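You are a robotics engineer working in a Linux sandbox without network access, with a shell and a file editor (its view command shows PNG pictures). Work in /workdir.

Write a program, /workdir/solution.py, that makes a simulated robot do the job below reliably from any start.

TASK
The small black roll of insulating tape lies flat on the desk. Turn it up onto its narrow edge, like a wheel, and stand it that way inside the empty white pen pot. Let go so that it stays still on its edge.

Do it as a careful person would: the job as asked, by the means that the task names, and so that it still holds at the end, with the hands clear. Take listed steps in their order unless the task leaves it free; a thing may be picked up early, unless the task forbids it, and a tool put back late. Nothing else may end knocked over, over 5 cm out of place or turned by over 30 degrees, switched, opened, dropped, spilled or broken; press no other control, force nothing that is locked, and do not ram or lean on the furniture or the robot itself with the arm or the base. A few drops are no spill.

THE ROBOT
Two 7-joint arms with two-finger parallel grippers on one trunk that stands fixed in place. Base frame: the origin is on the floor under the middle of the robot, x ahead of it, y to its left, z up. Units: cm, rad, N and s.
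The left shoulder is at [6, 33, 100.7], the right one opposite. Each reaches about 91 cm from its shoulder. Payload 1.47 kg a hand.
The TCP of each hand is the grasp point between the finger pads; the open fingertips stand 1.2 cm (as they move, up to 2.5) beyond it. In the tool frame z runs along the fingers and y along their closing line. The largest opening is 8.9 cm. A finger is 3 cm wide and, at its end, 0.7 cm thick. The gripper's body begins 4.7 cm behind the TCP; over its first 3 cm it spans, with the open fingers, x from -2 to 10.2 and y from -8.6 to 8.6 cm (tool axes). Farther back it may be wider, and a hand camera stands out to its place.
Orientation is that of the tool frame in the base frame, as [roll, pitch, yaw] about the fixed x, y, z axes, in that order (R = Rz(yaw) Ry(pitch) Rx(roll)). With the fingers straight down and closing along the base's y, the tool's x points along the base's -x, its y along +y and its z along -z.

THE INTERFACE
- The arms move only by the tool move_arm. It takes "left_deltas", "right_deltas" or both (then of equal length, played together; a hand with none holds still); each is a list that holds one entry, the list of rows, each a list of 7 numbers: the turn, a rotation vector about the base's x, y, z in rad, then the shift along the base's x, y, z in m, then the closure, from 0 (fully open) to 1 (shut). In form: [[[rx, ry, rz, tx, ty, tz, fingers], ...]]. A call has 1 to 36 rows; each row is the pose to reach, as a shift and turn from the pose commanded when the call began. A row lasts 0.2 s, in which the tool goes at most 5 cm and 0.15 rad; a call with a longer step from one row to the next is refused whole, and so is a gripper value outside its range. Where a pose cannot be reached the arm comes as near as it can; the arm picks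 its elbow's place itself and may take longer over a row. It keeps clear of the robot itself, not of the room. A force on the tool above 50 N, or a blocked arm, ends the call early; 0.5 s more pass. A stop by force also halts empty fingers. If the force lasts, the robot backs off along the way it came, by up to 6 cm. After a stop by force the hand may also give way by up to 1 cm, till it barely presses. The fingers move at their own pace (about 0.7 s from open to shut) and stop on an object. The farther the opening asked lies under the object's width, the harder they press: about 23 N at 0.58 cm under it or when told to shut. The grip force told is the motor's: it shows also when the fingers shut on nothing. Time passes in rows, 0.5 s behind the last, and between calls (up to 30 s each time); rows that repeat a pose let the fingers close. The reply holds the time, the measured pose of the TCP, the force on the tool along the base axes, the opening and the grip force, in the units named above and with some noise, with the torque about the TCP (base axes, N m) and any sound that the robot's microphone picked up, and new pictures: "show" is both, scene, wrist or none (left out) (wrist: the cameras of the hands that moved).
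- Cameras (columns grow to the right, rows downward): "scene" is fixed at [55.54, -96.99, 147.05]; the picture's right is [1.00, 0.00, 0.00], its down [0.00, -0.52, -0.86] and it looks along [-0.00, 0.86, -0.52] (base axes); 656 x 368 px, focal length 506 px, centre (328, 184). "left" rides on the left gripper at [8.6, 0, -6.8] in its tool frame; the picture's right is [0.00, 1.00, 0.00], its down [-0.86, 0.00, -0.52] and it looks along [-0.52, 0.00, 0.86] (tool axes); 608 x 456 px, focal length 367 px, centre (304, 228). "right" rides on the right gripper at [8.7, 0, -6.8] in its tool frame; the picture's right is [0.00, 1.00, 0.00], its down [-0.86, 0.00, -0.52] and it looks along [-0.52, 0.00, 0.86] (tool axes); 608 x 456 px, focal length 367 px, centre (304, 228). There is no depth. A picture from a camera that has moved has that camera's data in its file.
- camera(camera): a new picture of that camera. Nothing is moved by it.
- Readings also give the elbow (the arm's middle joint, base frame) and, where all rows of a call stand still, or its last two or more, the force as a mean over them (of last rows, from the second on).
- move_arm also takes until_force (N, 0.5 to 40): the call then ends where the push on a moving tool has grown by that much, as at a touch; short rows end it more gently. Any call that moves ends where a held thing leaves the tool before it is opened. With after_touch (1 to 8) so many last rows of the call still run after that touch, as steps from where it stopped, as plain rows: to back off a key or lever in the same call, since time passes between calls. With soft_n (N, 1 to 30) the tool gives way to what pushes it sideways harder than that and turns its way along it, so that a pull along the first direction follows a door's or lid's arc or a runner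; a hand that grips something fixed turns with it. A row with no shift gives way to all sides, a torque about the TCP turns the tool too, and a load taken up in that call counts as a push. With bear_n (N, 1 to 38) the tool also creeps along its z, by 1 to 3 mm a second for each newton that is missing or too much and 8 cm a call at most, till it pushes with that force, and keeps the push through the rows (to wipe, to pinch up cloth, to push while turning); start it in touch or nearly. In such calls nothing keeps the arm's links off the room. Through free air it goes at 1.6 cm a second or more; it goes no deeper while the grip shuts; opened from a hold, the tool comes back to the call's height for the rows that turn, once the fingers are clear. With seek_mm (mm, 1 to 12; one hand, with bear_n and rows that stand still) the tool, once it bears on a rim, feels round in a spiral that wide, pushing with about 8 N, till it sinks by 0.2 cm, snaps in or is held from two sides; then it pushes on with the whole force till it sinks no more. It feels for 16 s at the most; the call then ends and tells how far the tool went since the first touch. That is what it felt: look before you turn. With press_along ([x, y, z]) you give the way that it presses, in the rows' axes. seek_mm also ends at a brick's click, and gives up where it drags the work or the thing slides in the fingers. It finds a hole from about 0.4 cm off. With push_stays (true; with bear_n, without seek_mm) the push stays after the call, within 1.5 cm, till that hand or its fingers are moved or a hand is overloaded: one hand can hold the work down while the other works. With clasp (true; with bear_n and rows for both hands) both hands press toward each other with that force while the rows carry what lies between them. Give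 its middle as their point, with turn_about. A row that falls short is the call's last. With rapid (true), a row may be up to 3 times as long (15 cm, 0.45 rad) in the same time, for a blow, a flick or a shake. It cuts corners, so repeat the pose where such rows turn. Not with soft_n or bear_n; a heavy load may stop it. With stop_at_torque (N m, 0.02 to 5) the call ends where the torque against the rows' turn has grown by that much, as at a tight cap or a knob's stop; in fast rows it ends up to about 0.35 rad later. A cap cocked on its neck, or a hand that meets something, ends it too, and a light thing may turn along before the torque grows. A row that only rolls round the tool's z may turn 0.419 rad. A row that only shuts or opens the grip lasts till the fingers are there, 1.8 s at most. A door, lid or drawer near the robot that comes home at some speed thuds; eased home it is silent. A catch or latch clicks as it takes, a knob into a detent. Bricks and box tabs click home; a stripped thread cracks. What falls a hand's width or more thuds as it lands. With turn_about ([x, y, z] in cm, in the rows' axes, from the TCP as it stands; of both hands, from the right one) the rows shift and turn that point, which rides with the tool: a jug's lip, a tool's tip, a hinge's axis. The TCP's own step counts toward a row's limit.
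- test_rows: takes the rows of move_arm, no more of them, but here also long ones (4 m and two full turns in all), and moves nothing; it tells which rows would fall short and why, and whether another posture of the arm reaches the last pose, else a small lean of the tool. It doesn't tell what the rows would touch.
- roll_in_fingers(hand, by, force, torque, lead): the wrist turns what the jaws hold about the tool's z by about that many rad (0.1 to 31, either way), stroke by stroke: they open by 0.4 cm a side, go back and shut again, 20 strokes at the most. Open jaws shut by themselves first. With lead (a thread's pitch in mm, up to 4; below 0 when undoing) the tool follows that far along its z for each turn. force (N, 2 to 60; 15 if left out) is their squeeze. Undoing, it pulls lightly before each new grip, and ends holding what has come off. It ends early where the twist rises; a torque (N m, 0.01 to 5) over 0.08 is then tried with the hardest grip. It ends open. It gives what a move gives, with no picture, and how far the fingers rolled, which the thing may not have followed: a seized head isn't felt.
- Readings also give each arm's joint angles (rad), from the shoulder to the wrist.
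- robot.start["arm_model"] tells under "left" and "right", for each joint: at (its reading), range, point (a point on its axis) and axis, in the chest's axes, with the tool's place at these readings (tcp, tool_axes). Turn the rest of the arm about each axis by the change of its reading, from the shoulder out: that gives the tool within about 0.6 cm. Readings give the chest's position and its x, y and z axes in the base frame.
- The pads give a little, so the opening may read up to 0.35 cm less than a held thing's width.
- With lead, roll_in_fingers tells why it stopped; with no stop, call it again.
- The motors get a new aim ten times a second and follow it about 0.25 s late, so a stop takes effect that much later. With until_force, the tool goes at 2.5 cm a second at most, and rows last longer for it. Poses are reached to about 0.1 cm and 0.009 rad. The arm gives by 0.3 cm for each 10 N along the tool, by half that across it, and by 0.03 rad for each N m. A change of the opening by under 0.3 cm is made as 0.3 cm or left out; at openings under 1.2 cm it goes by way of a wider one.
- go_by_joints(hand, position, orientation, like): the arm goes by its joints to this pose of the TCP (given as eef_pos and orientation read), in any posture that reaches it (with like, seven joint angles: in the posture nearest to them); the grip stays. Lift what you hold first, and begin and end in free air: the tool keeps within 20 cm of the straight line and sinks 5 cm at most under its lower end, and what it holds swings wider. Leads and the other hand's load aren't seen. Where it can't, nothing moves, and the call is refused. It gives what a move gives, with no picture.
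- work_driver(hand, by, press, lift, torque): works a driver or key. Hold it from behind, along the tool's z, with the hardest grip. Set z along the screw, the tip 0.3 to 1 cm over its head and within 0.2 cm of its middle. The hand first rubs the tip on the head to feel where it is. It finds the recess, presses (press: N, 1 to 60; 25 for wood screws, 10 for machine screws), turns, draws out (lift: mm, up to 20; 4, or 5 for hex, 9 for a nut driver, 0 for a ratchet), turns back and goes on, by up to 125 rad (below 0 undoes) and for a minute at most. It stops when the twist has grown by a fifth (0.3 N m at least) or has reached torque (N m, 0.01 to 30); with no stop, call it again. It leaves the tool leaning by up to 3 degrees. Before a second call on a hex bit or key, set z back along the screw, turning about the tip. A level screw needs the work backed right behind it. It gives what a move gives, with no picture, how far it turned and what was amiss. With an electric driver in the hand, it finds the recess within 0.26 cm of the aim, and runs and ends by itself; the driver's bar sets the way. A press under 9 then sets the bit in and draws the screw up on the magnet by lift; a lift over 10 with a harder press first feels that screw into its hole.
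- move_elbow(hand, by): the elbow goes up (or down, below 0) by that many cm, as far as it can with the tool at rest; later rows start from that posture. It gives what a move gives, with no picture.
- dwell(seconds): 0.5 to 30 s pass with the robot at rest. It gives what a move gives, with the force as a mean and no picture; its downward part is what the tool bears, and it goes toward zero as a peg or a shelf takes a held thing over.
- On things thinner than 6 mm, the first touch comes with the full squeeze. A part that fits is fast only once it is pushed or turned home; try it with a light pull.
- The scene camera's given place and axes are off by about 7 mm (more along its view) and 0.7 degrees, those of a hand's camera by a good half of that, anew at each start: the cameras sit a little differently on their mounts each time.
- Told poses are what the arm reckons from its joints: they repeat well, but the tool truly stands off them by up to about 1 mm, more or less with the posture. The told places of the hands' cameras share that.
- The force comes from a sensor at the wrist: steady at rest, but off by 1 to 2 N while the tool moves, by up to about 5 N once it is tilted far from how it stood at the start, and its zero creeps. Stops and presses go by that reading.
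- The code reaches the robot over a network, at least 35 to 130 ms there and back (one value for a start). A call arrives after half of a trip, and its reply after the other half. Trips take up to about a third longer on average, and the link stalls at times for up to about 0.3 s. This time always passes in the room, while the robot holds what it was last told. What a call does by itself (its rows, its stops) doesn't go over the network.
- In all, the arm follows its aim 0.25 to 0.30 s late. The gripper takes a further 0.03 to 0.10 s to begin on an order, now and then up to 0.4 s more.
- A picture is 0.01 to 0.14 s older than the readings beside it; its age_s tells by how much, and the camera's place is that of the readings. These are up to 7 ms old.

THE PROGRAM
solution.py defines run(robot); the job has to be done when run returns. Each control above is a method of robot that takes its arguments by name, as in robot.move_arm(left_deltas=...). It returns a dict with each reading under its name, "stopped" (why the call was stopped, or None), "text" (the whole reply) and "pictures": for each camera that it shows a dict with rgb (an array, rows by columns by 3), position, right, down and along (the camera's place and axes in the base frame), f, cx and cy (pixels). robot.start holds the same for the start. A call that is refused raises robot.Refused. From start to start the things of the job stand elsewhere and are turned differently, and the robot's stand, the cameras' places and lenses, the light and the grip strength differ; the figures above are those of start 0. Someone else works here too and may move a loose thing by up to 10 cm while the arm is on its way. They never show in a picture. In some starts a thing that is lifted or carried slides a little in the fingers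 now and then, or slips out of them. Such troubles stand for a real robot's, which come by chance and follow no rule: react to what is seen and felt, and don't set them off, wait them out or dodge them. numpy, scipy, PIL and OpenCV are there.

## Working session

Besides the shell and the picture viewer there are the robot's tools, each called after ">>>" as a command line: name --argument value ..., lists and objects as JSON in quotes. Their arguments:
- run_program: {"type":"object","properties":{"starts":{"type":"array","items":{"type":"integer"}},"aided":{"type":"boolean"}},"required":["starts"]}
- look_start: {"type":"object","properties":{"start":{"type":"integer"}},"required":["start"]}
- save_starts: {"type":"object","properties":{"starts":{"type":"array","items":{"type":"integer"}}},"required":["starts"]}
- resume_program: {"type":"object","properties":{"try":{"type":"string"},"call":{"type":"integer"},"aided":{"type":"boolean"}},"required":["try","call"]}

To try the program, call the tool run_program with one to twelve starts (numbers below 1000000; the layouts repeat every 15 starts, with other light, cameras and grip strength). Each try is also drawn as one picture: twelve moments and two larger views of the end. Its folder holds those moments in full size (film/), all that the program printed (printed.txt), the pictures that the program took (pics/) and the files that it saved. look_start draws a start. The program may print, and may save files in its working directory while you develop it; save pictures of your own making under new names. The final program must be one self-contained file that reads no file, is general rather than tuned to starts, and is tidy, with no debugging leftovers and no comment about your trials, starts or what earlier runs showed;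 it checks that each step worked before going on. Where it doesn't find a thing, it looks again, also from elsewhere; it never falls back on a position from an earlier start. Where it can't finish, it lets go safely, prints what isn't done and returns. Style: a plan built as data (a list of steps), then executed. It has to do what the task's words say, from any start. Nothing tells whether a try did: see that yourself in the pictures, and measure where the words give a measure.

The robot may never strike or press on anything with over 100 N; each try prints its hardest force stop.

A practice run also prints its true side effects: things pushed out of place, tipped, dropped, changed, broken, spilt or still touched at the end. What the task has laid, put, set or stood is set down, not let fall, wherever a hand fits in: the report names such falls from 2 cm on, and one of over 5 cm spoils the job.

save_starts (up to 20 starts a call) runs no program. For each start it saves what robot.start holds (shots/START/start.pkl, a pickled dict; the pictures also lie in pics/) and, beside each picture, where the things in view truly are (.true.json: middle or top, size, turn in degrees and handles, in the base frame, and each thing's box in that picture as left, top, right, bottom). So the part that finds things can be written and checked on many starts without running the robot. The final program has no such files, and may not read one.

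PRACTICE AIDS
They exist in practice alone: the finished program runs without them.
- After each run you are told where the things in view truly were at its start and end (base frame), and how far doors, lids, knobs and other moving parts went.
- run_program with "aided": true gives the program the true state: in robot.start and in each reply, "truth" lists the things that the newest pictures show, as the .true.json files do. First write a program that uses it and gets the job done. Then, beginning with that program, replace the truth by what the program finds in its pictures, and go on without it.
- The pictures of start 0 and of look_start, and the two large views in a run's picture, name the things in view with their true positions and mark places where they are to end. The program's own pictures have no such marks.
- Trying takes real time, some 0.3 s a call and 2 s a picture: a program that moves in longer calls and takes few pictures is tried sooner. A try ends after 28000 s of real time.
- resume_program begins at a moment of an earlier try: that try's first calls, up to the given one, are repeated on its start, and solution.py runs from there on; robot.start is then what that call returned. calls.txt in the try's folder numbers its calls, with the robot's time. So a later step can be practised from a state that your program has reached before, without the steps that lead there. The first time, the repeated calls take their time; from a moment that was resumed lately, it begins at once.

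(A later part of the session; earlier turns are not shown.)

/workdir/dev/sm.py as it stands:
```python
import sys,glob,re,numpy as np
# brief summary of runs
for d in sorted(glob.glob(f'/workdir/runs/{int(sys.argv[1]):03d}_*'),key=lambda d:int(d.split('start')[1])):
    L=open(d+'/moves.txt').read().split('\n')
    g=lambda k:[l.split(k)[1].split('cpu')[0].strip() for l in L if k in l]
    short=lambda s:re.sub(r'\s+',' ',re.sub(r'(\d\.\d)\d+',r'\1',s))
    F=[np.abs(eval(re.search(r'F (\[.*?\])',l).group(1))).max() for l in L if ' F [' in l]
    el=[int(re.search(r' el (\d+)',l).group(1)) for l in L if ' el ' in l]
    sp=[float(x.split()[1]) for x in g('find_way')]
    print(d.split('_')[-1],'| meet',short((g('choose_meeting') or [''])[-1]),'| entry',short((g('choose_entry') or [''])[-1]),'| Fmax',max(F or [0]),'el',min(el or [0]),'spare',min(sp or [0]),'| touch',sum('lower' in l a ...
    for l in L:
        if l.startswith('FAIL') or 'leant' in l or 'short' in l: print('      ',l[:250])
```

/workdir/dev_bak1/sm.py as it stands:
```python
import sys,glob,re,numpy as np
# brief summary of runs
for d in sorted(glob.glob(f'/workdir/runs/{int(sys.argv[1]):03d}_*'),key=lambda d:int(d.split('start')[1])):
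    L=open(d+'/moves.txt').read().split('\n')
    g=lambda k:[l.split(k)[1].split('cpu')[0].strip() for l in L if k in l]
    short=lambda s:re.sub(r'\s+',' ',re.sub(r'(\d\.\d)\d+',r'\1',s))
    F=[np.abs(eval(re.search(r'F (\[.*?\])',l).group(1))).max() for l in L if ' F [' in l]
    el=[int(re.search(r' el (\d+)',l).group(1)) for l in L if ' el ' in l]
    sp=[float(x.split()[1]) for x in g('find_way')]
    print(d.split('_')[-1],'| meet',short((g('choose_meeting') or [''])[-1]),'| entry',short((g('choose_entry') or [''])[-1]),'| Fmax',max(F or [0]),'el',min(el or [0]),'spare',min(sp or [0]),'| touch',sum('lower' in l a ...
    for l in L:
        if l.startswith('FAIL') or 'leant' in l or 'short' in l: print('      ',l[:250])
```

>>> run_program --starts '[15,16,17,18,19,20,21,22,23,24]' --aided true

```text
start 15: the program ran to its end; ended at 316 s after 174 calls; force stops 0; side effects: none; picture: runs/014_start15/film.png
truly, at the start (base frame, cm): insulating tape middle [65.0, -20.9, 76.9], turned 104.0 degrees; pen pot top [72.9, 14.1, 76.4], turned 39.0 degrees; pen pot middle [72.9, 14.1, 80.9], turned 39.0 degrees; grey laptop lid middle [87.1, -35.6, 83.5], turned to -0.0 degrees (shut 0.0, open 100.0); grey laptop middle [88.8, -35.7, 82.7], turned -92.0 degrees; laptop stand middle [87.8, -35.6, 80.9], turned -92.0 degrees; fineliner pen middle [82.1, 3.2, 84.7], turned 143.0 degrees; fineliner pen middle [81.6, 1.4, 84.4], turned 179.0 degrees; fineliner pen middle [83.6, 4.3, 85.0], turned 107.0 degrees; fineliner pen middle [82.1, -0.2, 84.1], turned -145.0 degrees; fineliner pen middle [83.5, -1.4, 85.0], turned -109.0 degrees
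truly, at the end (base frame, cm): insulating tape middle [73.3, 14.1, 79.4], turned 20.0 degrees; pen pot middle [72.9, 14.1, 80.9], turned 40.0 degrees; fineliner pen middle [83.5, -1.4, 85.0], turned -109.0 degrees; fineliner pen middle [82.1, -0.2, 84.1], turned -145.0 degrees; fineliner pen middle [81.6, 1.4, 84.4], turned 179.0 degrees; fineliner pen middle [85.3, -1.3, 84.1], turned -73.0 degrees; fineliner pen middle [82.1, 3.2, 84.7], turned 143.0 degrees; grey laptop lid middle [87.1, -35.6, 83.5], turned to -0.0 degrees (shut 0.0, open 100.0); headset middle [88.1, 23.0, 78.1], turned -80.0 degrees; fineliner pen middle [86.9, -0.4, 85.0], turned -37.0 degrees; fineliner pen middle [83.6, 4.3, 85.0], turned 107.0 degrees; grey laptop middle [88.8, -35.7, 82.7], turned -92.0 degrees; fineliner pen middle [87.5, 1.4, 84.7], turned -1.0 degrees; fineliner pen middle [85.4, 4.1, 84.1], turned 71.0 degrees; fineliner pen middle [86.9, 3.1, 84.4], turned 35.0 degrees; pen cup middle [84.5, 1.4, 80.7], turned -90.0 degrees
truly, parts that move: grey laptop lid turns from 0 (shut) to 100 (open) degrees: -0 at the start, -0 to -0 on the way, -0 at the end; keyboard number pad three key slides from 0 (shut) to 2 (open) mm: -0 at the start, -0 to -0 on the way, -0 at the end; keyboard number pad zero key slides from 0 (shut) to 2 (open) mm: -0 at the start, -0 to -0 on the way, -0 at the end; keyboard number pad two key slides from 0 (shut) to 2 (open) mm: -0 at the start, -0 to -0 on the way, -0 at the end; keyboard number pad six key slides from 0 (shut) to 2 (open) mm: -0 at the start, -0 to -0 on the way, -0 at the end; keyboard plus key slides from 0 (shut) to 2 (open) mm: -0 at the start, -0 to -0 on the way, -0 at the end; keyboard number pad nine key slides from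 0 (shut) to 2 (open) mm: -0 at the start, -0 to -0 on the way, -0 at the end; keyboard minus key slides from 0 (shut) to 2 (open) mm: -0 at the start, -0 to -0 on the way, -0 at the end
Could not pick the roll up: the right hand was stopped: stopped in row 9 (right hand): the held thing left the tool; the commanded pose is now the measured one.
Could not take the roll by its faces: the left hand was stopped: stopped in row 9 (left hand): the held thing left the tool; the commanded pose is now the measured one.
Could not pick the roll up: the right hand was stopped: stopped in row 10 (right hand): the held thing left the tool; the commanded pose is now the measured one.
Done: the roll stands on its edge in the pot.

start 16: the program ran to its end; ended at 315 s after 183 calls; force stops 0; side effects: none; picture: runs/014_start16/film.png
truly, at the start (base frame, cm): insulating tape middle [62.6, -17.7, 76.9], turned 38.0 degrees; pen pot top [62.5, 11.9, 76.4], turned 70.0 degrees; pen pot middle [62.5, 11.9, 80.9], turned 70.0 degrees
truly, at the end (base frame, cm): insulating tape middle [62.9, 12.0, 79.5], turned -20.0 degrees; pen pot top [62.5, 12.1, 76.4], turned 70.0 degrees; pen pot middle [62.5, 12.1, 80.9], turned 70.0 degrees; fineliner pen middle [82.1, -0.3, 84.1], turned -145.0 degrees; fineliner pen middle [83.5, -1.5, 85.0], turned -109.0 degrees; fineliner pen middle [81.6, 1.4, 84.4], turned 179.0 degrees; fineliner pen middle [82.1, 3.2, 84.7], turned 143.0 degrees; fineliner pen middle [85.3, -1.4, 84.1], turned -73.0 degrees; grey laptop lid middle [87.1, -35.6, 83.5], turned to -0.0 degrees (shut 0.0, open 100.0); fineliner pen middle [83.6, 4.3, 85.0], turned 107.0 degrees; fineliner pen middle [86.9, -0.4, 85.0], turned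 -37.0 degrees; grey laptop middle [88.8, -35.7, 82.7], turned -92.0 degrees; fineliner pen middle [87.5, 1.3, 84.7], turned -1.0 degrees; fineliner pen middle [85.4, 4.1, 84.1], turned 71.0 degrees
truly, parts that move: grey laptop lid turns from 0 (shut) to 100 (open) degrees: -0 at the start, -0 to -0 on the way, -0 at the end; keyboard number pad three key slides from 0 (shut) to 2 (open) mm: -0 at the start, -0 to -0 on the way, -0 at the end; keyboard number pad six key slides from 0 (shut) to 2 (open) mm: -0 at the start, -0 to -0 on the way, -0 at the end; keyboard plus key slides from 0 (shut) to 2 (open) mm: -0 at the start, -0 to -0 on the way, -0 at the end; keyboard minus key slides from 0 (shut) to 2 (open) mm: -0 at the start, -0 to -0 on the way, -0 at the end; keyboard number pad five key slides from 0 (shut) to 2 (open) mm: -0 at the start, -0 to -0 on the way, -0 at the end; keyboard number pad nine key slides from 0 (shut) to 2 (open) mm: -0 at the start, -0 to -0 on the way, -0 at the end; keyboard number pad four key slides from 0 (shut) to 2 (open) mm: -0 at the start, -0 to -0 on the way, -0 at the end
Could not pick the roll up: the roll is no longer under the hand.
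Could not bring the roll upright over the pot: the left hand was stopped: stopped in row 9 (left hand): the held thing left the tool; the commanded pose is now the measured one.
Could not tip the roll toward the other hand: the right hand was stopped: stopped in row 6 (right hand): the held thing left the tool; the commanded pose is now the measured one.
Done: the roll stands on its edge in the pot.

start 17: the program ran to its end; ended at 113 s after 62 calls; force stops 0; side effects: none; picture: runs/014_start17/film.png
truly, at the start (base frame, cm): insulating tape middle [61.7, -11.1, 76.9], turned 54.0 degrees; pen pot top [58.7, -0.3, 76.4], turned -19.0 degrees; pen pot middle [58.7, -0.3, 80.9], turned -19.0 degrees; grey laptop lid middle [87.1, -30.6, 83.5], turned to -0.0 degrees (shut 0.0, open 100.0); grey laptop middle [88.8, -30.7, 82.7], turned -92.0 degrees; fineliner pen middle [81.6, 6.4, 84.4], turned 179.0 degrees; laptop stand middle [87.8, -30.6, 80.9], turned -92.0 degrees; fineliner pen middle [82.1, 8.2, 84.7], turned 143.0 degrees; fineliner pen middle [82.1, 4.7, 84.1], turned -145.0 degrees; fineliner pen middle [83.6, 9.3, 85.0], turned 107.0 degrees; fineliner pen middle [83.5, 3.5, 85.0], turned -109.0 degrees; mouse pad middle [72.8, -62.8, 76.2], turned -98.0 degrees
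truly, at the end (base frame, cm): insulating tape middle [58.4, -0.3, 79.4], turned -19.0 degrees; pen pot top [58.7, -0.3, 76.4], turned -19.0 degrees; pen pot middle [58.7, -0.3, 80.9], turned -19.0 degrees; fineliner pen middle [82.1, 8.2, 84.7], turned 143.0 degrees; fineliner pen middle [81.6, 6.4, 84.4], turned 179.0 degrees; fineliner pen middle [83.6, 9.3, 85.0], turned 107.0 degrees; fineliner pen middle [82.1, 4.7, 84.1], turned -145.0 degrees; fineliner pen middle [83.5, 3.5, 85.0], turned -109.0 degrees; fineliner pen middle [85.4, 9.1, 84.1], turned 71.0 degrees; grey laptop lid middle [87.1, -30.6, 83.5], turned to -0.0 degrees (shut 0.0, open 100.0); fineliner pen middle [86.9, 8.1, 84.4], turned 35.0 degrees; fineliner pen middle [85.3, 3.6, 84.1], turned -73.0 degrees; grey laptop middle [88.8, -30.7, 82.7], turned -92.0 degrees; fineliner pen middle [86.9, 4.6, 85.0], turned -37.0 degrees; fineliner pen middle [87.5, 6.3, 84.7], turned -1.0 degrees; keyboard number pad three key middle [79.0, 41.3, 77.8], slid to -0.0 (shut 0.0, open 0.2)
truly, parts that move: grey laptop lid turns from 0 (shut) to 100 (open) degrees: -0 at the start, -0 to -0 on the way, -0 at the end; keyboard number pad three key slides from 0 (shut) to 2 (open) mm: -0 at the start, -0 to -0 on the way, -0 at the end; keyboard number pad zero key slides from 0 (shut) to 2 (open) mm: -0 at the start, -0 to -0 on the way, -0 at the end; keyboard number pad two key slides from 0 (shut) to 2 (open) mm: -0 at the start, -0 to -0 on the way, -0 at the end; keyboard number pad six key slides from 0 (shut) to 2 (open) mm: -0 at the start, -0 to -0 on the way, -0 at the end; keyboard plus key slides from 0 (shut) to 2 (open) mm: -0 at the start, -0 to -0 on the way, -0 at the end
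Done: the roll stands on its edge in the pot.

start 18: the program ran to its end; ended at 114 s after 64 calls; force stops 0; side effects: none; picture: runs/014_start18/film.png
truly, at the start (base frame, cm): insulating tape middle [79.4, -1.9, 76.9], turned 138.0 degrees; pen pot top [64.7, -6.0, 76.4], turned -90.0 degrees; pen pot middle [64.7, -6.0, 80.9], turned -90.0 degrees; grey laptop lid middle [92.1, -25.6, 83.5], turned to -0.0 degrees (shut 0.0, open 100.0)
truly, at the end (base frame, cm): insulating tape middle [64.7, -6.0, 79.5], turned 20.0 degrees; pen pot top [64.7, -6.0, 76.4], turned -90.0 degrees; fineliner pen middle [87.1, 13.2, 84.7], turned 143.0 degrees; fineliner pen middle [86.6, 11.4, 84.4], turned 179.0 degrees; fineliner pen middle [88.6, 14.3, 85.0], turned 107.0 degrees; pen pot middle [64.7, -6.0, 80.9], turned -90.0 degrees; fineliner pen middle [87.1, 9.7, 84.1], turned -145.0 degrees; fineliner pen middle [88.5, 8.5, 85.0], turned -109.0 degrees; fineliner pen middle [90.4, 14.1, 84.1], turned 71.0 degrees; grey laptop lid middle [92.1, -25.6, 83.5], turned to -0.0 degrees (shut 0.0, open 100.0); fineliner pen middle [91.9, 13.1, 84.4], turned 35.0 degrees; fineliner pen middle [90.3, 8.6, 84.1], turned -73.0 degrees; fineliner pen middle [91.9, 9.6, 85.0], turned -37.0 degrees; fineliner pen middle [92.5, 11.3, 84.7], turned -1.0 degrees; pen cup middle [89.5, 11.4, 80.7], turned -90.0 degrees; grey laptop middle [93.8, -25.7, 82.7], turned -92.0 degrees
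truly, parts that move: grey laptop lid turns from 0 (shut) to 100 (open) degrees: -0 at the start, -0 to -0 on the way, -0 at the end
Done: the roll stands on its edge in the pot.

start 19: the program ran to its end; ended at 316 s after 186 calls; force stops 0; side effects: none; picture: runs/014_start19/film.png
truly, at the start (base frame, cm): insulating tape middle [71.8, -6.4, 76.9], turned 118.0 degrees; pen pot top [63.7, 22.3, 76.4], turned 104.0 degrees; pen pot middle [63.7, 22.3, 80.9], turned 104.0 degrees
truly, at the end (base frame, cm): insulating tape middle [63.3, 22.4, 79.5], turned 171.0 degrees; pen pot top [63.7, 22.3, 76.4], turned 104.0 degrees; pen pot middle [63.7, 22.3, 80.9], turned 104.0 degrees; grey laptop lid middle [87.1, -30.6, 83.5], turned to -0.0 degrees (shut 0.0, open 100.0); headset middle [88.1, 27.9, 78.1], turned -80.0 degrees; fineliner pen middle [82.1, 8.2, 84.7], turned 143.0 degrees; fineliner pen middle [83.6, 9.3, 85.0], turned 107.0 degrees; grey laptop middle [88.8, -30.7, 82.7], turned -92.0 degrees; fineliner pen middle [83.5, 3.5, 85.0], turned -109.0 degrees; fineliner pen middle [82.1, 4.7, 84.1], turned -145.0 degrees; fineliner pen middle [81.6, 6.4, 84.4], turned 179.0 degrees; fineliner pen middle [85.4, 9.1, 84.1], turned 71.0 degrees; laptop stand middle [87.8, -30.6, 80.9], turned -92.0 degrees; fineliner pen middle [85.3, 3.6, 84.1], turned -73.0 degrees
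truly, parts that move: keyboard number pad three key slides from 0 (shut) to 2 (open) mm: -0 at the start, -0 to -0 on the way, -0 at the end; grey laptop lid turns from 0 (shut) to 100 (open) degrees: -0 at the start, -0 to -0 on the way, -0 at the end; keyboard number pad zero key slides from 0 (shut) to 2 (open) mm: -0 at the start, -0 to -0 on the way, -0 at the end; keyboard number pad two key slides from 0 (shut) to 2 (open) mm: -0 at the start, -0 to -0 on the way, -0 at the end; keyboard number pad six key slides from 0 (shut) to 2 (open) mm: -0 at the start, -0 to -0 on the way, -0 at the end; keyboard number pad one key slides from 0 (shut) to 2 (open) mm: -0 at the start, -0 to -0 on the way, -0 at the end; keyboard forward arrow key slides from 0 (shut) to 2 (open) mm: -0 at the start, -0 to -0 on the way, -0 at the end; keyboard number pad five key slides from 0 (shut) to 2 (open) mm: -0 at the start, -0 to -0 on the way, -0 at the end
Could not tip the roll toward the other hand: the right hand was stopped: stopped in row 7 (right hand): the held thing left the tool; the commanded pose is now the measured one.
Could not take the roll by its faces: the left hand was stopped: stopped in row 6 (left hand): the held thing left the tool; the commanded pose is now the measured one.
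Could not pick the roll up: the right hand was stopped: stopped in row 8 (right hand): the held thing left the tool; the commanded pose is now the measured one.
Done: the roll stands on its edge in the pot.

start 20: the program ran to its end; ended at 154 s after 95 calls; force stops 0; side effects: none; picture: runs/014_start20/film.png
truly, at the start (base frame, cm): insulating tape middle [59.2, -11.5, 76.9], turned 84.0 degrees; pen pot top [69.3, 14.6, 76.4], turned -3.0 degrees; pen pot middle [69.3, 14.6, 80.9], turned -3.0 degrees; fineliner pen middle [81.6, 11.4, 84.4], turned 179.0 degrees; fineliner pen middle [82.1, 13.2, 84.7], turned 143.0 degrees; fineliner pen middle [82.1, 9.8, 84.1], turned -145.0 degrees; fineliner pen middle [83.6, 14.3, 85.0], turned 107.0 degrees; fineliner pen middle [83.5, 8.6, 85.0], turned -109.0 degrees
truly, at the end (base frame, cm): insulating tape middle [69.0, 14.1, 77.3], turned -116.0 degrees; pen pot top [69.2, 14.5, 76.4], turned 0.0 degrees; pen pot middle [69.2, 14.5, 80.9], turned 0.0 degrees; fineliner pen middle [82.1, 13.2, 84.7], turned 143.0 degrees; fineliner pen middle [81.6, 11.4, 84.4], turned 179.0 degrees; fineliner pen middle [83.6, 14.3, 85.0], turned 107.0 degrees; fineliner pen middle [82.1, 9.8, 84.1], turned -145.0 degrees; grey laptop lid middle [87.1, -25.6, 83.5], turned to -0.0 degrees (shut 0.0, open 100.0); fineliner pen middle [83.5, 8.6, 85.0], turned -109.0 degrees; grey laptop middle [88.8, -25.7, 82.7], turned -92.0 degrees; fineliner pen middle [85.3, 8.7, 84.1], turned -73.0 degrees; fineliner pen middle [87.5, 11.4, 84.7], turned -1.0 degrees; fineliner pen middle [86.9, 9.6, 85.0], turned -37.0 degrees; pen cup middle [84.5, 11.4, 80.7], turned -90.0 degrees; laptop stand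 middle [87.8, -25.6, 80.9], turned -92.0 degrees
truly, parts that move: keyboard number pad three key slides from 0 (shut) to 2 (open) mm: -0 at the start, -0 to -0 on the way, -0 at the end; keyboard number pad two key slides from 0 (shut) to 2 (open) mm: -0 at the start, -0 to -0 on the way, -0 at the end; grey laptop lid turns from 0 (shut) to 100 (open) degrees: -0 at the start, -0 to -0 on the way, -0 at the end; keyboard number pad zero key slides from 0 (shut) to 2 (open) mm: -0 at the start, -0 to -0 on the way, -0 at the end; keyboard number pad one key slides from 0 (shut) to 2 (open) mm: -0 at the start, -0 to -0 on the way, -0 at the end
Could not bring the roll upright over the pot: the left hand was stopped: stopped in row 7 (left hand): the held thing left the tool; the commanded pose is now the measured one.
Could not see that the roll stands still on its edge: the roll is not on its edge.
Could not see that the roll stands still on its edge: the roll is not on its edge.
Could not see that the roll stands still on its edge: the roll is not on its edge.
Could not see that the roll stands still on its edge: the roll is not on its edge.
Could not see that the roll stands still on its edge: the roll is not on its edge.
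Could not see that the roll stands still on its edge: the roll is not on its edge.
Could not see that the roll stands still on its edge: the roll is not on its edge.
Could not see that the roll stands still on its edge: the roll is not on its edge.
Could not see that the roll stands still on its edge: the roll is not on its edge.
Could not see that the roll stands still on its edge: the roll is not on its edge.
Could not see that the roll stands still on its edge: the roll is not on its edge.
Could not see that the roll stands still on its edge: the roll is not on its edge.
Not done: see that the roll stands still on its edge; take the hands clear.

start 21: the program ran to its end; ended at 260 s after 145 calls; force stops 0; side effects: none; picture: runs/014_start21/film.png
truly, at the start (base frame, cm): insulating tape middle [82.8, -3.8, 76.9], turned 29.0 degrees; pen pot top [78.0, 13.6, 76.4], turned -157.0 degrees; pen pot middle [78.0, 13.6, 80.9], turned -157.0 degrees
truly, at the end (base frame, cm): insulating tape middle [78.3, 13.5, 79.4], turned 170.0 degrees; pen pot top [78.0, 13.6, 76.4], turned -157.0 degrees; pen pot middle [78.0, 13.6, 80.9], turned -157.0 degrees; grey laptop lid middle [97.1, -30.6, 83.5], turned to -0.0 degrees (shut 0.0, open 100.0); headset middle [98.1, 27.9, 78.1], turned -80.0 degrees; fineliner pen middle [92.1, 8.2, 84.7], turned 143.0 degrees; fineliner pen middle [93.6, 9.3, 85.0], turned 107.0 degrees; fineliner pen middle [93.5, 3.5, 85.0], turned -109.0 degrees; fineliner pen middle [91.6, 6.4, 84.4], turned 179.0 degrees; fineliner pen middle [92.1, 4.7, 84.1], turned -145.0 degrees; grey laptop middle [98.8, -30.7, 82.7], turned -92.0 degrees
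truly, parts that move: keyboard number pad three key slides from 0 (shut) to 2 (open) mm: -0 at the start, -0 to -0 on the way, -0 at the end; grey laptop lid turns from 0 (shut) to 100 (open) degrees: -0 at the start, -0 to -0 on the way, -0 at the end; keyboard number pad zero key slides from 0 (shut) to 2 (open) mm: -0 at the start, -0 to -0 on the way, -0 at the end; keyboard number pad two key slides from 0 (shut) to 2 (open) mm: -0 at the start, -0 to -0 on the way, -0 at the end; keyboard number pad six key slides from 0 (shut) to 2 (open) mm: -0 at the start, -0 to -0 on the way, -0 at the end; keyboard number pad five key slides from 0 (shut) to 2 (open) mm: -0 at the start, -0 to -0 on the way, -0 at the end; keyboard plus key slides from 0 (shut) to 2 (open) mm: -0 at the start, -0 to -0 on the way, -0 at the end; keyboard number pad nine key slides from 0 (shut) to 2 (open) mm: -0 at the start, -0 to -0 on the way, -0 at the end
Could not pick the roll up: the roll has moved.
Could not tip the roll toward the other hand: the right hand has no clear way.
Could not tip the roll toward the other hand: the right hand has no clear way.
Could not tip the roll toward the other hand: the right hand has no clear way.
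Done: the roll stands on its edge in the pot.

start 22: the program ran to its end; ended at 109 s after 61 calls; force stops 0; side effects: none; picture: runs/014_start22/film.png
truly, at the start (base frame, cm): insulating tape middle [66.1, -0.3, 76.9], turned 174.0 degrees; pen pot top [76.7, -10.9, 76.4], turned -166.0 degrees; fineliner pen middle [82.1, 3.2, 84.7], turned 143.0 degrees; fineliner pen middle [81.6, 1.4, 84.4], turned 179.0 degrees; fineliner pen middle [83.6, 4.3, 85.0], turned 107.0 degrees; fineliner pen middle [82.1, -0.3, 84.1], turned -145.0 degrees
truly, at the end (base frame, cm): insulating tape middle [76.4, -11.0, 79.4], turned -170.0 degrees; pen pot top [76.7, -10.9, 76.4], turned -166.0 degrees; grey laptop lid middle [87.1, -35.6, 83.5], turned to -0.0 degrees (shut 0.0, open 100.0); fineliner pen middle [82.1, 3.2, 84.7], turned 143.0 degrees; fineliner pen middle [83.6, 4.3, 85.0], turned 107.0 degrees; fineliner pen middle [81.6, 1.4, 84.4], turned 179.0 degrees; grey laptop middle [88.8, -35.7, 82.7], turned -92.0 degrees; fineliner pen middle [85.4, 4.1, 84.1], turned 71.0 degrees; pen pot middle [76.7, -10.9, 80.9], turned -166.0 degrees; keyboard number pad three key middle [79.0, 36.3, 77.8], slid to -0.0 (shut 0.0, open 0.2); fineliner pen middle [82.1, -0.3, 84.1], turned -145.0 degrees; headset middle [88.1, 22.9, 78.1], turned -80.0 degrees; keyboard number pad zero key middle [77.1, 39.1, 77.8], slid to -0.0 (shut 0.0, open 0.2); keyboard number pad two key middle [79.0, 38.2, 77.8], slid to -0.0 (shut 0.0, open 0.2); keyboard number pad six key middle [80.9, 36.4, 77.8], slid to -0.0 (shut 0.0, open 0.2); fineliner pen middle [83.5, -1.5, 85.0], turned -109.0 degrees
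truly, parts that move: grey laptop lid turns from 0 (shut) to 100 (open) degrees: -0 at the start, -0 to -0 on the way, -0 at the end; keyboard number pad three key slides from 0 (shut) to 2 (open) mm: -0 at the start, -0 to -0 on the way, -0 at the end; keyboard number pad zero key slides from 0 (shut) to 2 (open) mm: -0 at the start, -0 to -0 on the way, -0 at the end; keyboard number pad two key slides from 0 (shut) to 2 (open) mm: -0 at the start, -0 to -0 on the way, -0 at the end; keyboard number pad six key slides from 0 (shut) to 2 (open) mm: -0 at the start, -0 to -0 on the way, -0 at the end
Done: the roll stands on its edge in the pot.

start 23: the program ran to its end; ended at 113 s after 62 calls; force stops 0; side effects: none; picture: runs/014_start23/film.png
truly, at the start (base frame, cm): insulating tape middle [71.8, 6.3, 76.9], turned -130.0 degrees; pen pot top [73.3, 18.8, 76.4], turned 148.0 degrees; pen pot middle [73.3, 18.8, 80.9], turned 148.0 degrees; keyboard number pad zero key middle [82.1, 49.2, 77.8], slid to -0.0 (shut 0.0, open 0.2)
truly, at the end (base frame, cm): insulating tape middle [72.9, 18.6, 79.5], turned -170.0 degrees; pen pot top [73.3, 18.8, 76.4], turned 148.0 degrees; pen pot middle [73.3, 18.8, 80.9], turned 148.0 degrees; grey laptop lid middle [92.1, -25.6, 83.5], turned to -0.0 degrees (shut 0.0, open 100.0); fineliner pen middle [87.1, 13.2, 84.7], turned 143.0 degrees; fineliner pen middle [88.6, 14.3, 85.0], turned 107.0 degrees; fineliner pen middle [86.6, 11.4, 84.4], turned 179.0 degrees; grey laptop middle [93.8, -25.7, 82.7], turned -92.0 degrees; fineliner pen middle [87.1, 9.8, 84.1], turned -145.0 degrees; fineliner pen middle [90.4, 14.1, 84.1], turned 71.0 degrees; fineliner pen middle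 [88.5, 8.6, 85.0], turned -109.0 degrees; fineliner pen middle [91.9, 13.1, 84.4], turned 35.0 degrees; laptop stand middle [92.8, -25.6, 80.9], turned -92.0 degrees; fineliner pen middle [92.5, 11.4, 84.7], turned -1.0 degrees; fineliner pen middle [90.3, 8.7, 84.1], turned -73.0 degrees; fineliner pen middle [91.9, 9.6, 85.0], turned -37.0 degrees
truly, parts that move: keyboard number pad zero key slides from 0 (shut) to 2 (open) mm: -0 at the start, -0 to -0 on the way, -0 at the end; keyboard number pad three key slides from 0 (shut) to 2 (open) mm: -0 at the start, -0 to -0 on the way, -0 at the end; grey laptop lid turns from 0 (shut) to 100 (open) degrees: -0 at the start, -0 to -0 on the way, -0 at the end; keyboard number pad six key slides from 0 (shut) to 2 (open) mm: -0 at the start, -0 to -0 on the way, -0 at the end; keyboard plus key slides from 0 (shut) to 2 (open) mm: -0 at the start, -0 to -0 on the way, -0 at the end; keyboard number pad nine key slides from 0 (shut) to 2 (open) mm: -0 at the start, -0 to -0 on the way, -0 at the end; keyboard minus key slides from 0 (shut) to 2 (open) mm: -0 at the start, -0 to -0 on the way, -0 at the end; keyboard number pad two key slides from 0 (shut) to 2 (open) mm: -0 at the start, -0 to -0 on the way, -0 at the end
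Done: the roll stands on its edge in the pot.

start 24: the program ran to its end; ended at 108 s after 60 calls; force stops 0; side effects: none; picture: runs/014_start24/film.png
truly, at the start (base frame, cm): insulating tape middle [78.9, -5.1, 76.9], turned 93.0 degrees; pen pot top [75.2, 5.1, 76.4], turned -22.0 degrees; pen pot middle [75.2, 5.1, 80.9], turned -22.0 degrees
truly, at the end (base frame, cm): insulating tape middle [74.8, 5.1, 79.4], turned 161.0 degrees; pen pot middle [75.2, 5.1, 80.9], turned -22.0 degrees; fineliner pen middle [92.1, 13.2, 84.7], turned 143.0 degrees; fineliner pen middle [91.6, 11.4, 84.4], turned 179.0 degrees; fineliner pen middle [93.6, 14.3, 85.0], turned 107.0 degrees; fineliner pen middle [92.1, 9.7, 84.1], turned -145.0 degrees; grey laptop lid middle [97.1, -25.6, 83.5], turned to -0.0 degrees (shut 0.0, open 100.0); fineliner pen middle [95.4, 14.1, 84.1], turned 71.0 degrees; fineliner pen middle [93.5, 8.5, 85.0], turned -109.0 degrees; fineliner pen middle [96.9, 13.1, 84.4], turned 35.0 degrees; grey laptop middle [98.8, -25.7, 82.7], turned -92.0 degrees; fineliner pen middle [95.3, 8.6, 84.1], turned -73.0 degrees; keyboard number pad three key middle [89.0, 46.3, 77.8], slid to -0.0 (shut 0.0, open 0.2); fineliner pen middle [97.5, 11.3, 84.7], turned -1.0 degrees; fineliner pen middle [96.9, 9.6, 85.0], turned -37.0 degrees; keyboard number pad zero key middle [87.1, 49.1, 77.8], slid to -0.0 (shut 0.0, open 0.2)
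truly, parts that move: grey laptop lid turns from 0 (shut) to 100 (open) degrees: -0 at the start, -0 to -0 on the way, -0 at the end; keyboard number pad three key slides from 0 (shut) to 2 (open) mm: -0 at the start, -0 to -0 on the way, -0 at the end; keyboard number pad zero key slides from 0 (shut) to 2 (open) mm: -0 at the start, -0 to -0 on the way, -0 at the end
Done: the roll stands on its edge in the pot.
```

```bash
cd /workdir && python dev/sm.py 14 | grep -v FAIL | cut -c1-260; for s in 15 16 19 20; do echo == $s; grep -B2 "held thing left" runs/014_start$s/moves.txt | grep -v "FAIL\|^--\|find_way\|STEP" | sed 's/err .* w /w /; s/ q \[[^]]*\] el [0-9]*//; s/\[.stopped in row \([0-9]*\).*/SLIP \1/' | cut -c1-150; grep -A40 FAIL runs/014_start$s/moves.txt | grep "find_roll \[[0-9]*," | cut -c1-140; done
```

```text
start15 | meet 7.3 [66. -6.2 85.0] head 90 lean 58 | 7.3 [65.8 -1.1 85.8] head 8 lean 5 | entry 8.7 [72.9 14.1 83.7] head 20 lean 6 | Fmax 2.6 el 114 spare 0.6 | touch 1 | None: [] | patch [73.3, 14.1]), 6.2, 2.1)
start16 | meet 6.9 [ 63. -11.4 84.9] head 90 lean 70 | 6.9 [63. -6.9 87. ] head -0 lean -0 | entry 9.6 [62.3 12.1 83.9] head -20 lean 0 | Fmax 1.9 el 116 spare 0.5 | touch 1 | None: ['roll9'] | patch [62.9, 11.9]), 6.2, 2.2)
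start17 | meet 6.2 [60.4 13.7 89.3] head 110 lean 57 | 6.2 [58.7 18.5 90.1] head 20 lean 0 | entry 9.6 [58.7 -0.3 83.8] head -20 lean 0 | Fmax 1.2 el 114 spare 0.7 | touch 1 | None: [] | patch [58.3, -0.3]), 6.2, 2.1)
start18 | meet 7.0 [72. 11.2 89.2] head -90 lean 58 | 7.0 [72. 6.2 90.0] head 0 lean 0 | entry 9.6 [64.5 -5.9 83.7] head 20 lean 0 | Fmax 1.3 el 107 spare 0.9 | touch 1 | None: [] | patch [64.7, -6.0]), 6.5, 2.1)
start19 | meet 7.4 [63. -6.1 85.3] head 90 lean 55 | 7.4 [63. -1.2 86.0] head -0 lean 0 | entry 9.7 [63.7 22.8 83.7] head -10 lean 0 | Fmax 4.1 el 117 spare 0.9 | touch 1 | None: [] | patch [63.2, 22.4]), 6.1, 2.1)
start20 | meet 7.5 [63. -6.1 85.0] head 90 lean 57 | 7.5 [63. -1.9 87.0] head -0 lean 0 | entry 9.2 [69.4 15.1 83.9] head 30 lean 0 | Fmax 2.1 el 118 spare 0.8 | touch 0 | None: [] | patch [69.0, 14.0]), 5.8, 5.8)
start21 | meet 7.4 [72. -6.0 85.2] head 90 lean 54 | 7.4 [71.5 -0.9 86.2] head 24 lean 13 | entry 8.5 [78.3 13.5 83.9] head -10 lean 18 | Fmax 1.2 el 103 spare -1.0 | touch 1 | None: [] | patch [78.2 , 13.3]), 6.2, 2.0)
start22 | meet 7.3 [65.6 1.0 85.1] head -70 lean 55 | 7.3 [66.8 -4.0 86.2] head -12 lean 17 | entry 7.0 [ 77.4 -10.9 84.3] head 10 lean 21 | Fmax 0.9 el 115 spare 0.5 | touch 1 | None: [] | patch [ 76.3, -11.0]), 6.0, 2.1)
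start23 | meet 7.3 [66. -6.1 85.1] head 90 lean 55 | 7.3 [65.9 -1.2 86.0] head 4 lean 2 | entry 9.1 [73.4 18.6 83.9] head 10 lean 3 | Fmax 2.3 el 109 spare 0.7 | touch 1 | None: [] | patch [72.8, 18.4]), 6.1, 2.1)
start24 | meet 6.1 [ 74.6 -11.0 94.4] head 70 lean 55 | 6.1 [75.9 -6.0 95.2] head 4 lean 13 | entry 8.5 [75.6 5. 84.2] head -20 lean 18 | Fmax 2.0 el 109 spare 0.5 | touch 1 | None: [] | patch [74.9, 5.0]), 6.1, 2.1)
== 15
    pick_up r t 37.6 [ 64.79 -21.29  78.33] w 7.4 F [0.4, 0.8, -0.4] [ 65.  -20.9  76.9] 0 
    pick_up r t 39.1 [ 64.81 -21.25  78.36] w 6.2 F [0.3, 0.6, -0.3] [ 65.  -20.9  77. ] 0 
    pick_up r t 41.5 [ 64.76 -21.27  84.22] w 0.0 F [0.0, 0.6, -0.4] [ 63.9 -20.3  76.9] 0 SLIP 9
    hand_over l t 126.1 [65.85 -1.32 86.08] w 1.93 F [0.4, -2.6, -1.1] [66.1 -5.1 84. ] 29 
    hand_over r t 127.8 [66.   -6.28 85.07] w 8.84 F [1.0, 1.1, -0.7] [66.1 -5.1 83.9] 29 
    hand_over l t 130.1 [65.07  2.9  88.73] w 0.0 F [0.6, -2.4, -1.2] [64.3  7.3 76.9] 180 SLIP 9
    pick_up r t 187.1 [64.17  6.93 78.36] w 7.36 F [0.4, 0.2, -0.1] [64.3  7.3 76.9] 180 
    pick_up r t 188.8 [64.19  6.93 78.39] w 6.0 F [0.2, 0.2, -0.2] [64.4  7.3 77. ] 180 
    pick_up r t 191.2 [64.04  7.01 85.14] w 1.28 F [0.3, 0.4, -0.2] [65.5  8.1 76.9] 180 SLIP 10
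  * find_roll [10, 11, 12, 13] [ 63.87 -20.33  76.77] [-0. -0.  1.] ERR [-0.03 -0.03 -0.13] cpu 0.3
  * find_roll [21, 22, 23, 24] [64.28  7.22 76.68] [0. 0. 1.] ERR [-0.02 -0.08 -0.22] cpu 0.5
  * find_roll [28, 29, 30, 31] [65.44  7.97 76.75] [-0.  0.  1.] ERR [-0.06 -0.13 -0.15] cpu 0.7
== 16
  * choose_entry 9.6 [62.43 11.99 83.9 ] head -20 lean 0 cpu 0.2
    carry l t 127.4 [62.68  5.41 95.74] w 0.0 F [0.2, 0.5, -0.1] [63.4  3.9 77.2] 5 ['heard: thud', 'stopped in row 9 (left hand): the held thing left
  * choose_meeting 6.6 [ 63.   -16.28  85.24] head 90 lean 65 | 6.6 [ 63.   -11.26  86.09] head -0 lean 0 cpu 0.3
    offer r t 193.1 [63.12 -4.01 85.52] w 0.0 F [0.4, 0.3, -0.5] [63.9  0.  76.9] 0 SLIP 6
  * find_roll [10, 11, 12, 13] [ 60.78 -27.05  77.07] [-0. -0.  1.] ERR [-0.02  0.05  0.17] cpu 0.4
  * find_roll [23, 24, 25, 26] [63.45  3.79 77.07] [0. 0. 1.] ERR [ 0.15 -0.01  0.17] cpu 0.4
  * find_roll [32, 33, 34, 35] [63.98  0.08 77.05] [-0. -0.  1.] ERR [0.08 0.08 0.15] cpu 0.6
== 19
    offer r t 40.4 [68.27 -6.42 85.76] w 6.19 F [-0.3, 0.0, -0.3] [68.1 -6.1 83.6] 8 
    offer r t 42.6 [65.3  -6.29 85.83] w 6.19 F [-0.6, 0.0, 0.0] [65.2 -5.5 83.8] 16 
    offer r t 44.8 [62.99 -6.32 86.01] w 0.0 F [-1.7, 0.5, 0.5] [62.6 -1.1 76.9] 0 SLIP 7
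    hand_over l t 131.8 [62.95 -1.33 86.15] w 1.86 F [0.5, -3.4, -3.6] [63. -5. 84.] 30 
    hand_over r t 133.3 [62.97 -6.1  85.22] w 8.89 F [-1.1, 0.0, 1.0] [63. -5. 84.] 30 
    hand_over l t 134.9 [62.99  1.74 87.85] w 0.0 F [-0.2, -3.5, -3.9] [63.1  2.5 77.4] 174 SLIP 6
    pick_up r t 195.6 [63.08  2.2  78.65] w 7.41 F [-0.8, -0.1, 0.4] [63.1  2.5 77.4] 174 
    pick_up r t 197.1 [63.07  2.19 78.64] w 6.16 F [-0.7, -0.1, 0.6] [63.2  2.5 77. ] 180 
    pick_up r t 199.3 [63.08  2.17 84.19] w 0.0 F [-0.5, 0.2, 0.8] [63.8  2.4 76.9] 180 SLIP 8
  * find_roll [12, 13, 14, 15] [62.6  -0.95 77.11] [-0. -0.  1.] ERR [0.   0.15 0.21] cpu 0.4
  * find_roll [23, 24, 25, 26] [63.19  2.56 76.82] [ 0. -0.  1.] ERR [ 0.09  0.06 -0.58] cpu 0.6
  * find_roll [30, 31, 32, 33] [63.78  2.49 77.12] [-0. -0.  1.] ERR [-0.02  0.09  0.22] cpu 0.5
== 20
    carry l t 73.1 [66.92  9.82 95.9 ] w 1.92 F [1.0, 0.7, -0.7] [66.6  8.2 91.7] 70 
    carry l t 75.1 [69.34 15.05 98.36] w 0.0 F [-0.1, 0.2, 0.2] [69.  14.1 77.3] 180 SLIP 7
```

View /workdir/runs/014_start20/film.png

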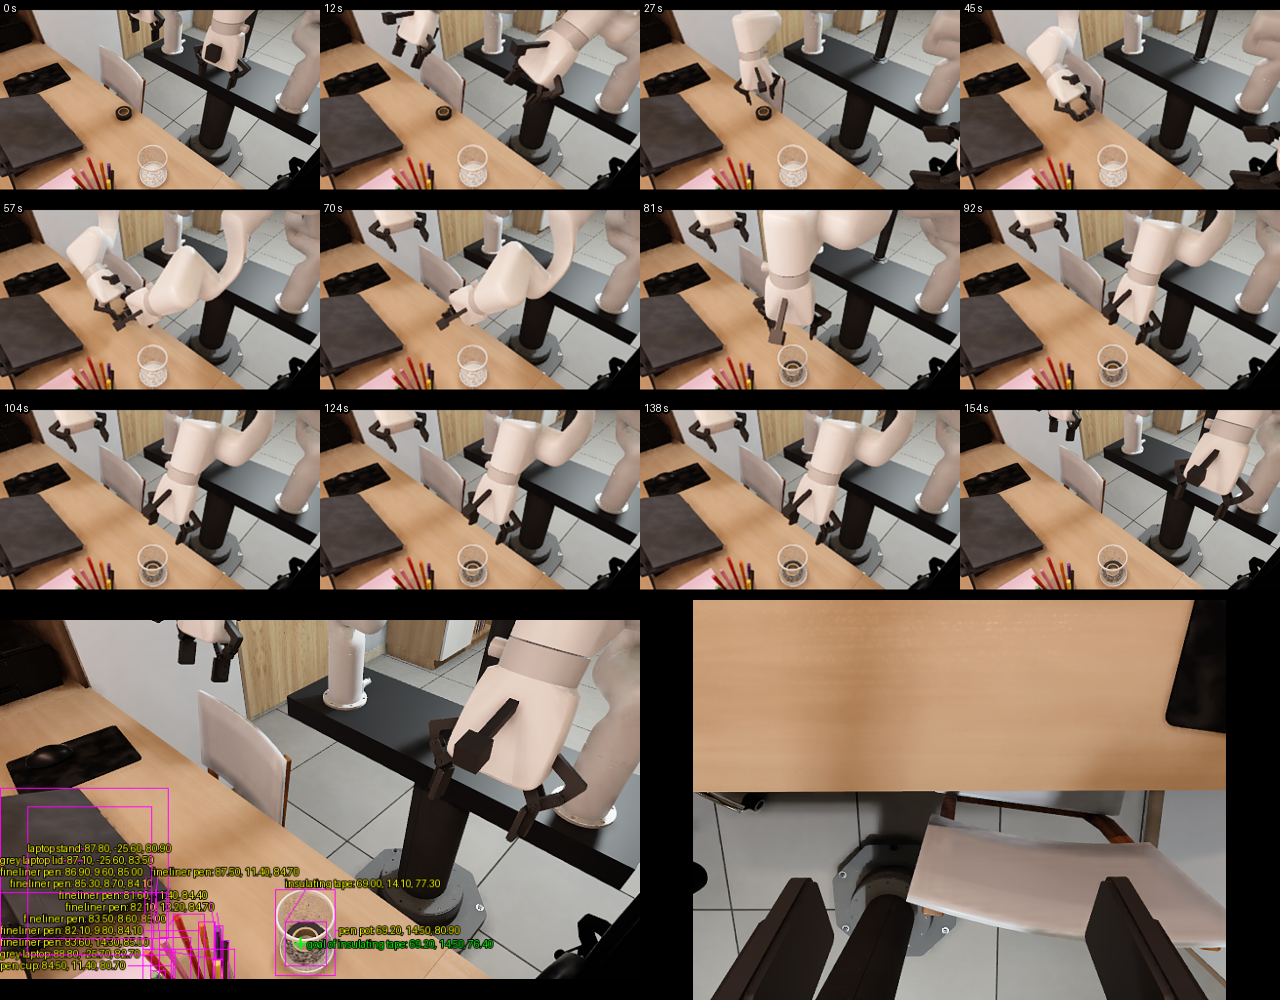

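```bash
cd /workdir && grep -n "STEP\|FAIL\|choose_d\|choose_m\|find_way\|choose_w\|choose_set" runs/014_start21/moves.txt | sed -n '14,75p' | cut -c1-150; grep -B12 -m1 "no clear way" runs/014_start21/moves.txt | cut -c1-170
```

```text
39:STEP find the roll and the pot right
40:  * find_way spare 7.9 top 108.4 cpu 0.0
41:  * find_way spare 1.9 top 122.0 cpu 1.0
42:  * find_way spare 7.9 top 108.4 cpu 0.0
44:  * find_way spare 1.9 top 122.0 cpu 1.0
51:  * find_way spare 6.7 top 104.0 cpu 0.1
52:  * find_way spare 8.9 top 104.0 cpu 0.1
53:  * find_way spare 8.9 top 104.0 cpu 0.1
58:  * find_way spare 6.7 top 104.0 cpu 0.1
67:STEP slide the roll into the open if it is hemmed in right
69:  * choose_diameter_grasp -inf [86.92 -8.11 78.93] head -180 lean 10 cpu 0.2
71:  * choose_diameter_grasp 2.1 [86.11 -7.92 79.12] head -15 lean 50 cpu 0.2
72:STEP choose the hands right
74:  * choose_diameter_grasp -inf [86.92 -8.11 78.93] head -180 lean 10 cpu 0.2
76:  * choose_diameter_grasp 2.1 [86.11 -7.92 79.12] head -15 lean 50 cpu 0.2
77:  * choose_watch_post 12.7 [69.82 26.28 96.03] head -57 lean 50 cpu 0.2
78:  * find_way spare 7.5 top 104.0 cpu 0.1
83:STEP hover over the roll right
85:  * find_way spare 1.0 top 104.0 cpu 0.0
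92:STEP pick the roll up right
100:STEP tip the roll toward the other hand right
105:  * choose_meeting 6.5 [72.   -6.5  85.18] head 90 lean 79 | 6.5 [71.54 -0.99 86.31] head 24 lean 13 cpu 0.3
106:  * find_way spare -1.0 top 98.5 cpu 1.6
107:FAIL Setback('the right hand has no clear way')
108:STEP tip the roll toward the other hand right
113:  * choose_meeting 6.5 [72.   -6.5  85.18] head 90 lean 79 | 6.5 [71.54 -0.99 86.31] head 24 lean 13 cpu 0.3
114:  * find_way spare -1.0 top 98.5 cpu 1.6
115:FAIL Setback('the right hand has no clear way')
116:STEP tip the roll toward the other hand right
121:  * choose_meeting 6.5 [72.   -6.5  85.18] head 90 lean 79 | 6.5 [71.54 -0.99 86.31] head 24 lean 13 cpu 0.3
122:  * find_way spare -1.0 top 98.5 cpu 1.7
123:FAIL Setback('the right hand has no clear way')
124:  * choose_set_down 10.5 [77.65 -0.61 78.72] head 60 lean 49 cpu 0.0
125:  * choose_watch_post 12.7 [64.66 25.4  96.07] head -42 lean 56 cpu 0.2
126:  * find_way spare 7.5 top 96.1 cpu 0.0
128:  * find_way spare 0.7 top 85.7 cpu 0.1
136:STEP find the roll and the pot right
137:  * find_way spare 9.8 top 104.0 cpu 0.1
138:  * find_way spare 3.5 top 104.0 cpu 0.1
139:  * find_way spare 9.8 top 104.0 cpu 0.1
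144:  * find_way spare 3.5 top 104.0 cpu 0.1
152:  * find_way spare 15.0 top 104.0 cpu 0.0
153:  * find_way spare 13.6 top 104.0 cpu 0.0
154:  * find_way spare 15.0 top 104.0 cpu 0.0
156:  * find_way spare 13.6 top 104.0 cpu 0.0
162:STEP slide the roll into the open if it is hemmed in right
164:  * choose_diameter_grasp 6.5 [77.84 -0.26 78.83] head 15 lean 33 cpu 0.3
166:  * choose_diameter_grasp 7.7 [78.04 -0.37 78.78] head 45 lean 25 cpu 0.3
167:STEP choose the hands right
169:  * choose_diameter_grasp 6.5 [77.84 -0.26 78.83] head 15 lean 33 cpu 0.3
171:  * choose_diameter_grasp 7.7 [78.04 -0.37 78.78] head 45 lean 25 cpu 0.3
172:  * choose_watch_post 12.7 [69.83 26.27 95.99] head -58 lean 50 cpu 0.2
173:  * find_way spare 7.5 top 104.1 cpu 0.0
177:STEP hover over the roll right
179:  * find_way spare 3.5 top 104.0 cpu 0.0
186:STEP pick the roll up right
194:STEP tip the roll toward the other hand right
199:  * choose_meeting 7.4 [72.   -6.06 85.29] head 90 lean 54 | 7.4 [71.54 -0.99 86.27] head 24 lean 13 cpu 0.3
200:  * find_way spare 3.5 top 85.6 cpu 0.0
204:  * find_way spare 2.0 top 96.0 cpu 0.0
207:STEP take the roll by its faces right
218:STEP make way and look at the pot left
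  * find_roll [16] [86.78 -8.17 76.9 ] [-0.  0.  1.] ERR [-0.02 -0.07  0.  ] cpu 0.0
    pick_up r t 90.8 [85.98 -7.96 80.6 ] err [-0.09  0.02 -0.01] 0.008 w 7.38 F [-0.5, -0.6, 0.3] q [0.3, 1.3, 0.1, 0.8, -1.2, 0.6, 1.4] el 105 [86.8 -8.1 76.9] 0 
    pick_up r t 92.8 [86.09 -8.03 78.65] err [ 0.02 -0.05  0.04] 0.002 w 7.38 F [-0.4, -0.4, 0.1] q [0.3, 1.3, 0.1, 0.8, -1.2, 0.6, 1.4] el 103 [86.8 -8.1 76.9] 0 
    pick_up r t 94.2 [86.09 -8.03 78.66] err [0.   0.   0.01] 0.0 w 5.98 F [-0.4, -0.3, 0.1] q [0.3, 1.3, 0.1, 0.8, -1.2, 0.6, 1.4] el 103 [86.8 -8.2 77. ] 0 
    pick_up r t 96.8 [86.14 -8.02 85.55] err [ 0.01 -0.01 -0.06] 0.001 w 5.98 F [-0.1, -0.6, 0.0] q [0.3, 1.2, 0.2, 0.8, -1.1, 0.6, 1.4] el 108 [86.8 -8.2 83.8] 0 
STEP tip the roll toward the other hand right
  * find_held [17] [-0.89 -0.    1.67]->[-0.88 -0.    1.7 ] [ 0.77  0.   -0.64]->[ 0.75 -0.   -0.66] cpu 0.0
  * held ERR(tool) [ 0.02 -0.    0.05] tilt 1.0 0
  * find_pot [18] [77.8  13.4  75.99] ERR [-0.2  -0.2  -0.01] cpu 0.1
  * choose_entry 8.5 [78.11 13.35 84.13] head -10 lean 18 cpu 0.1
  * choose_meeting 6.5 [72.   -6.5  85.18] head 90 lean 79 | 6.5 [71.54 -0.99 86.31] head 24 lean 13 cpu 0.3
  * find_way spare -1.0 top 98.5 cpu 1.6
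FAIL Setback('the right hand has no clear way')
```

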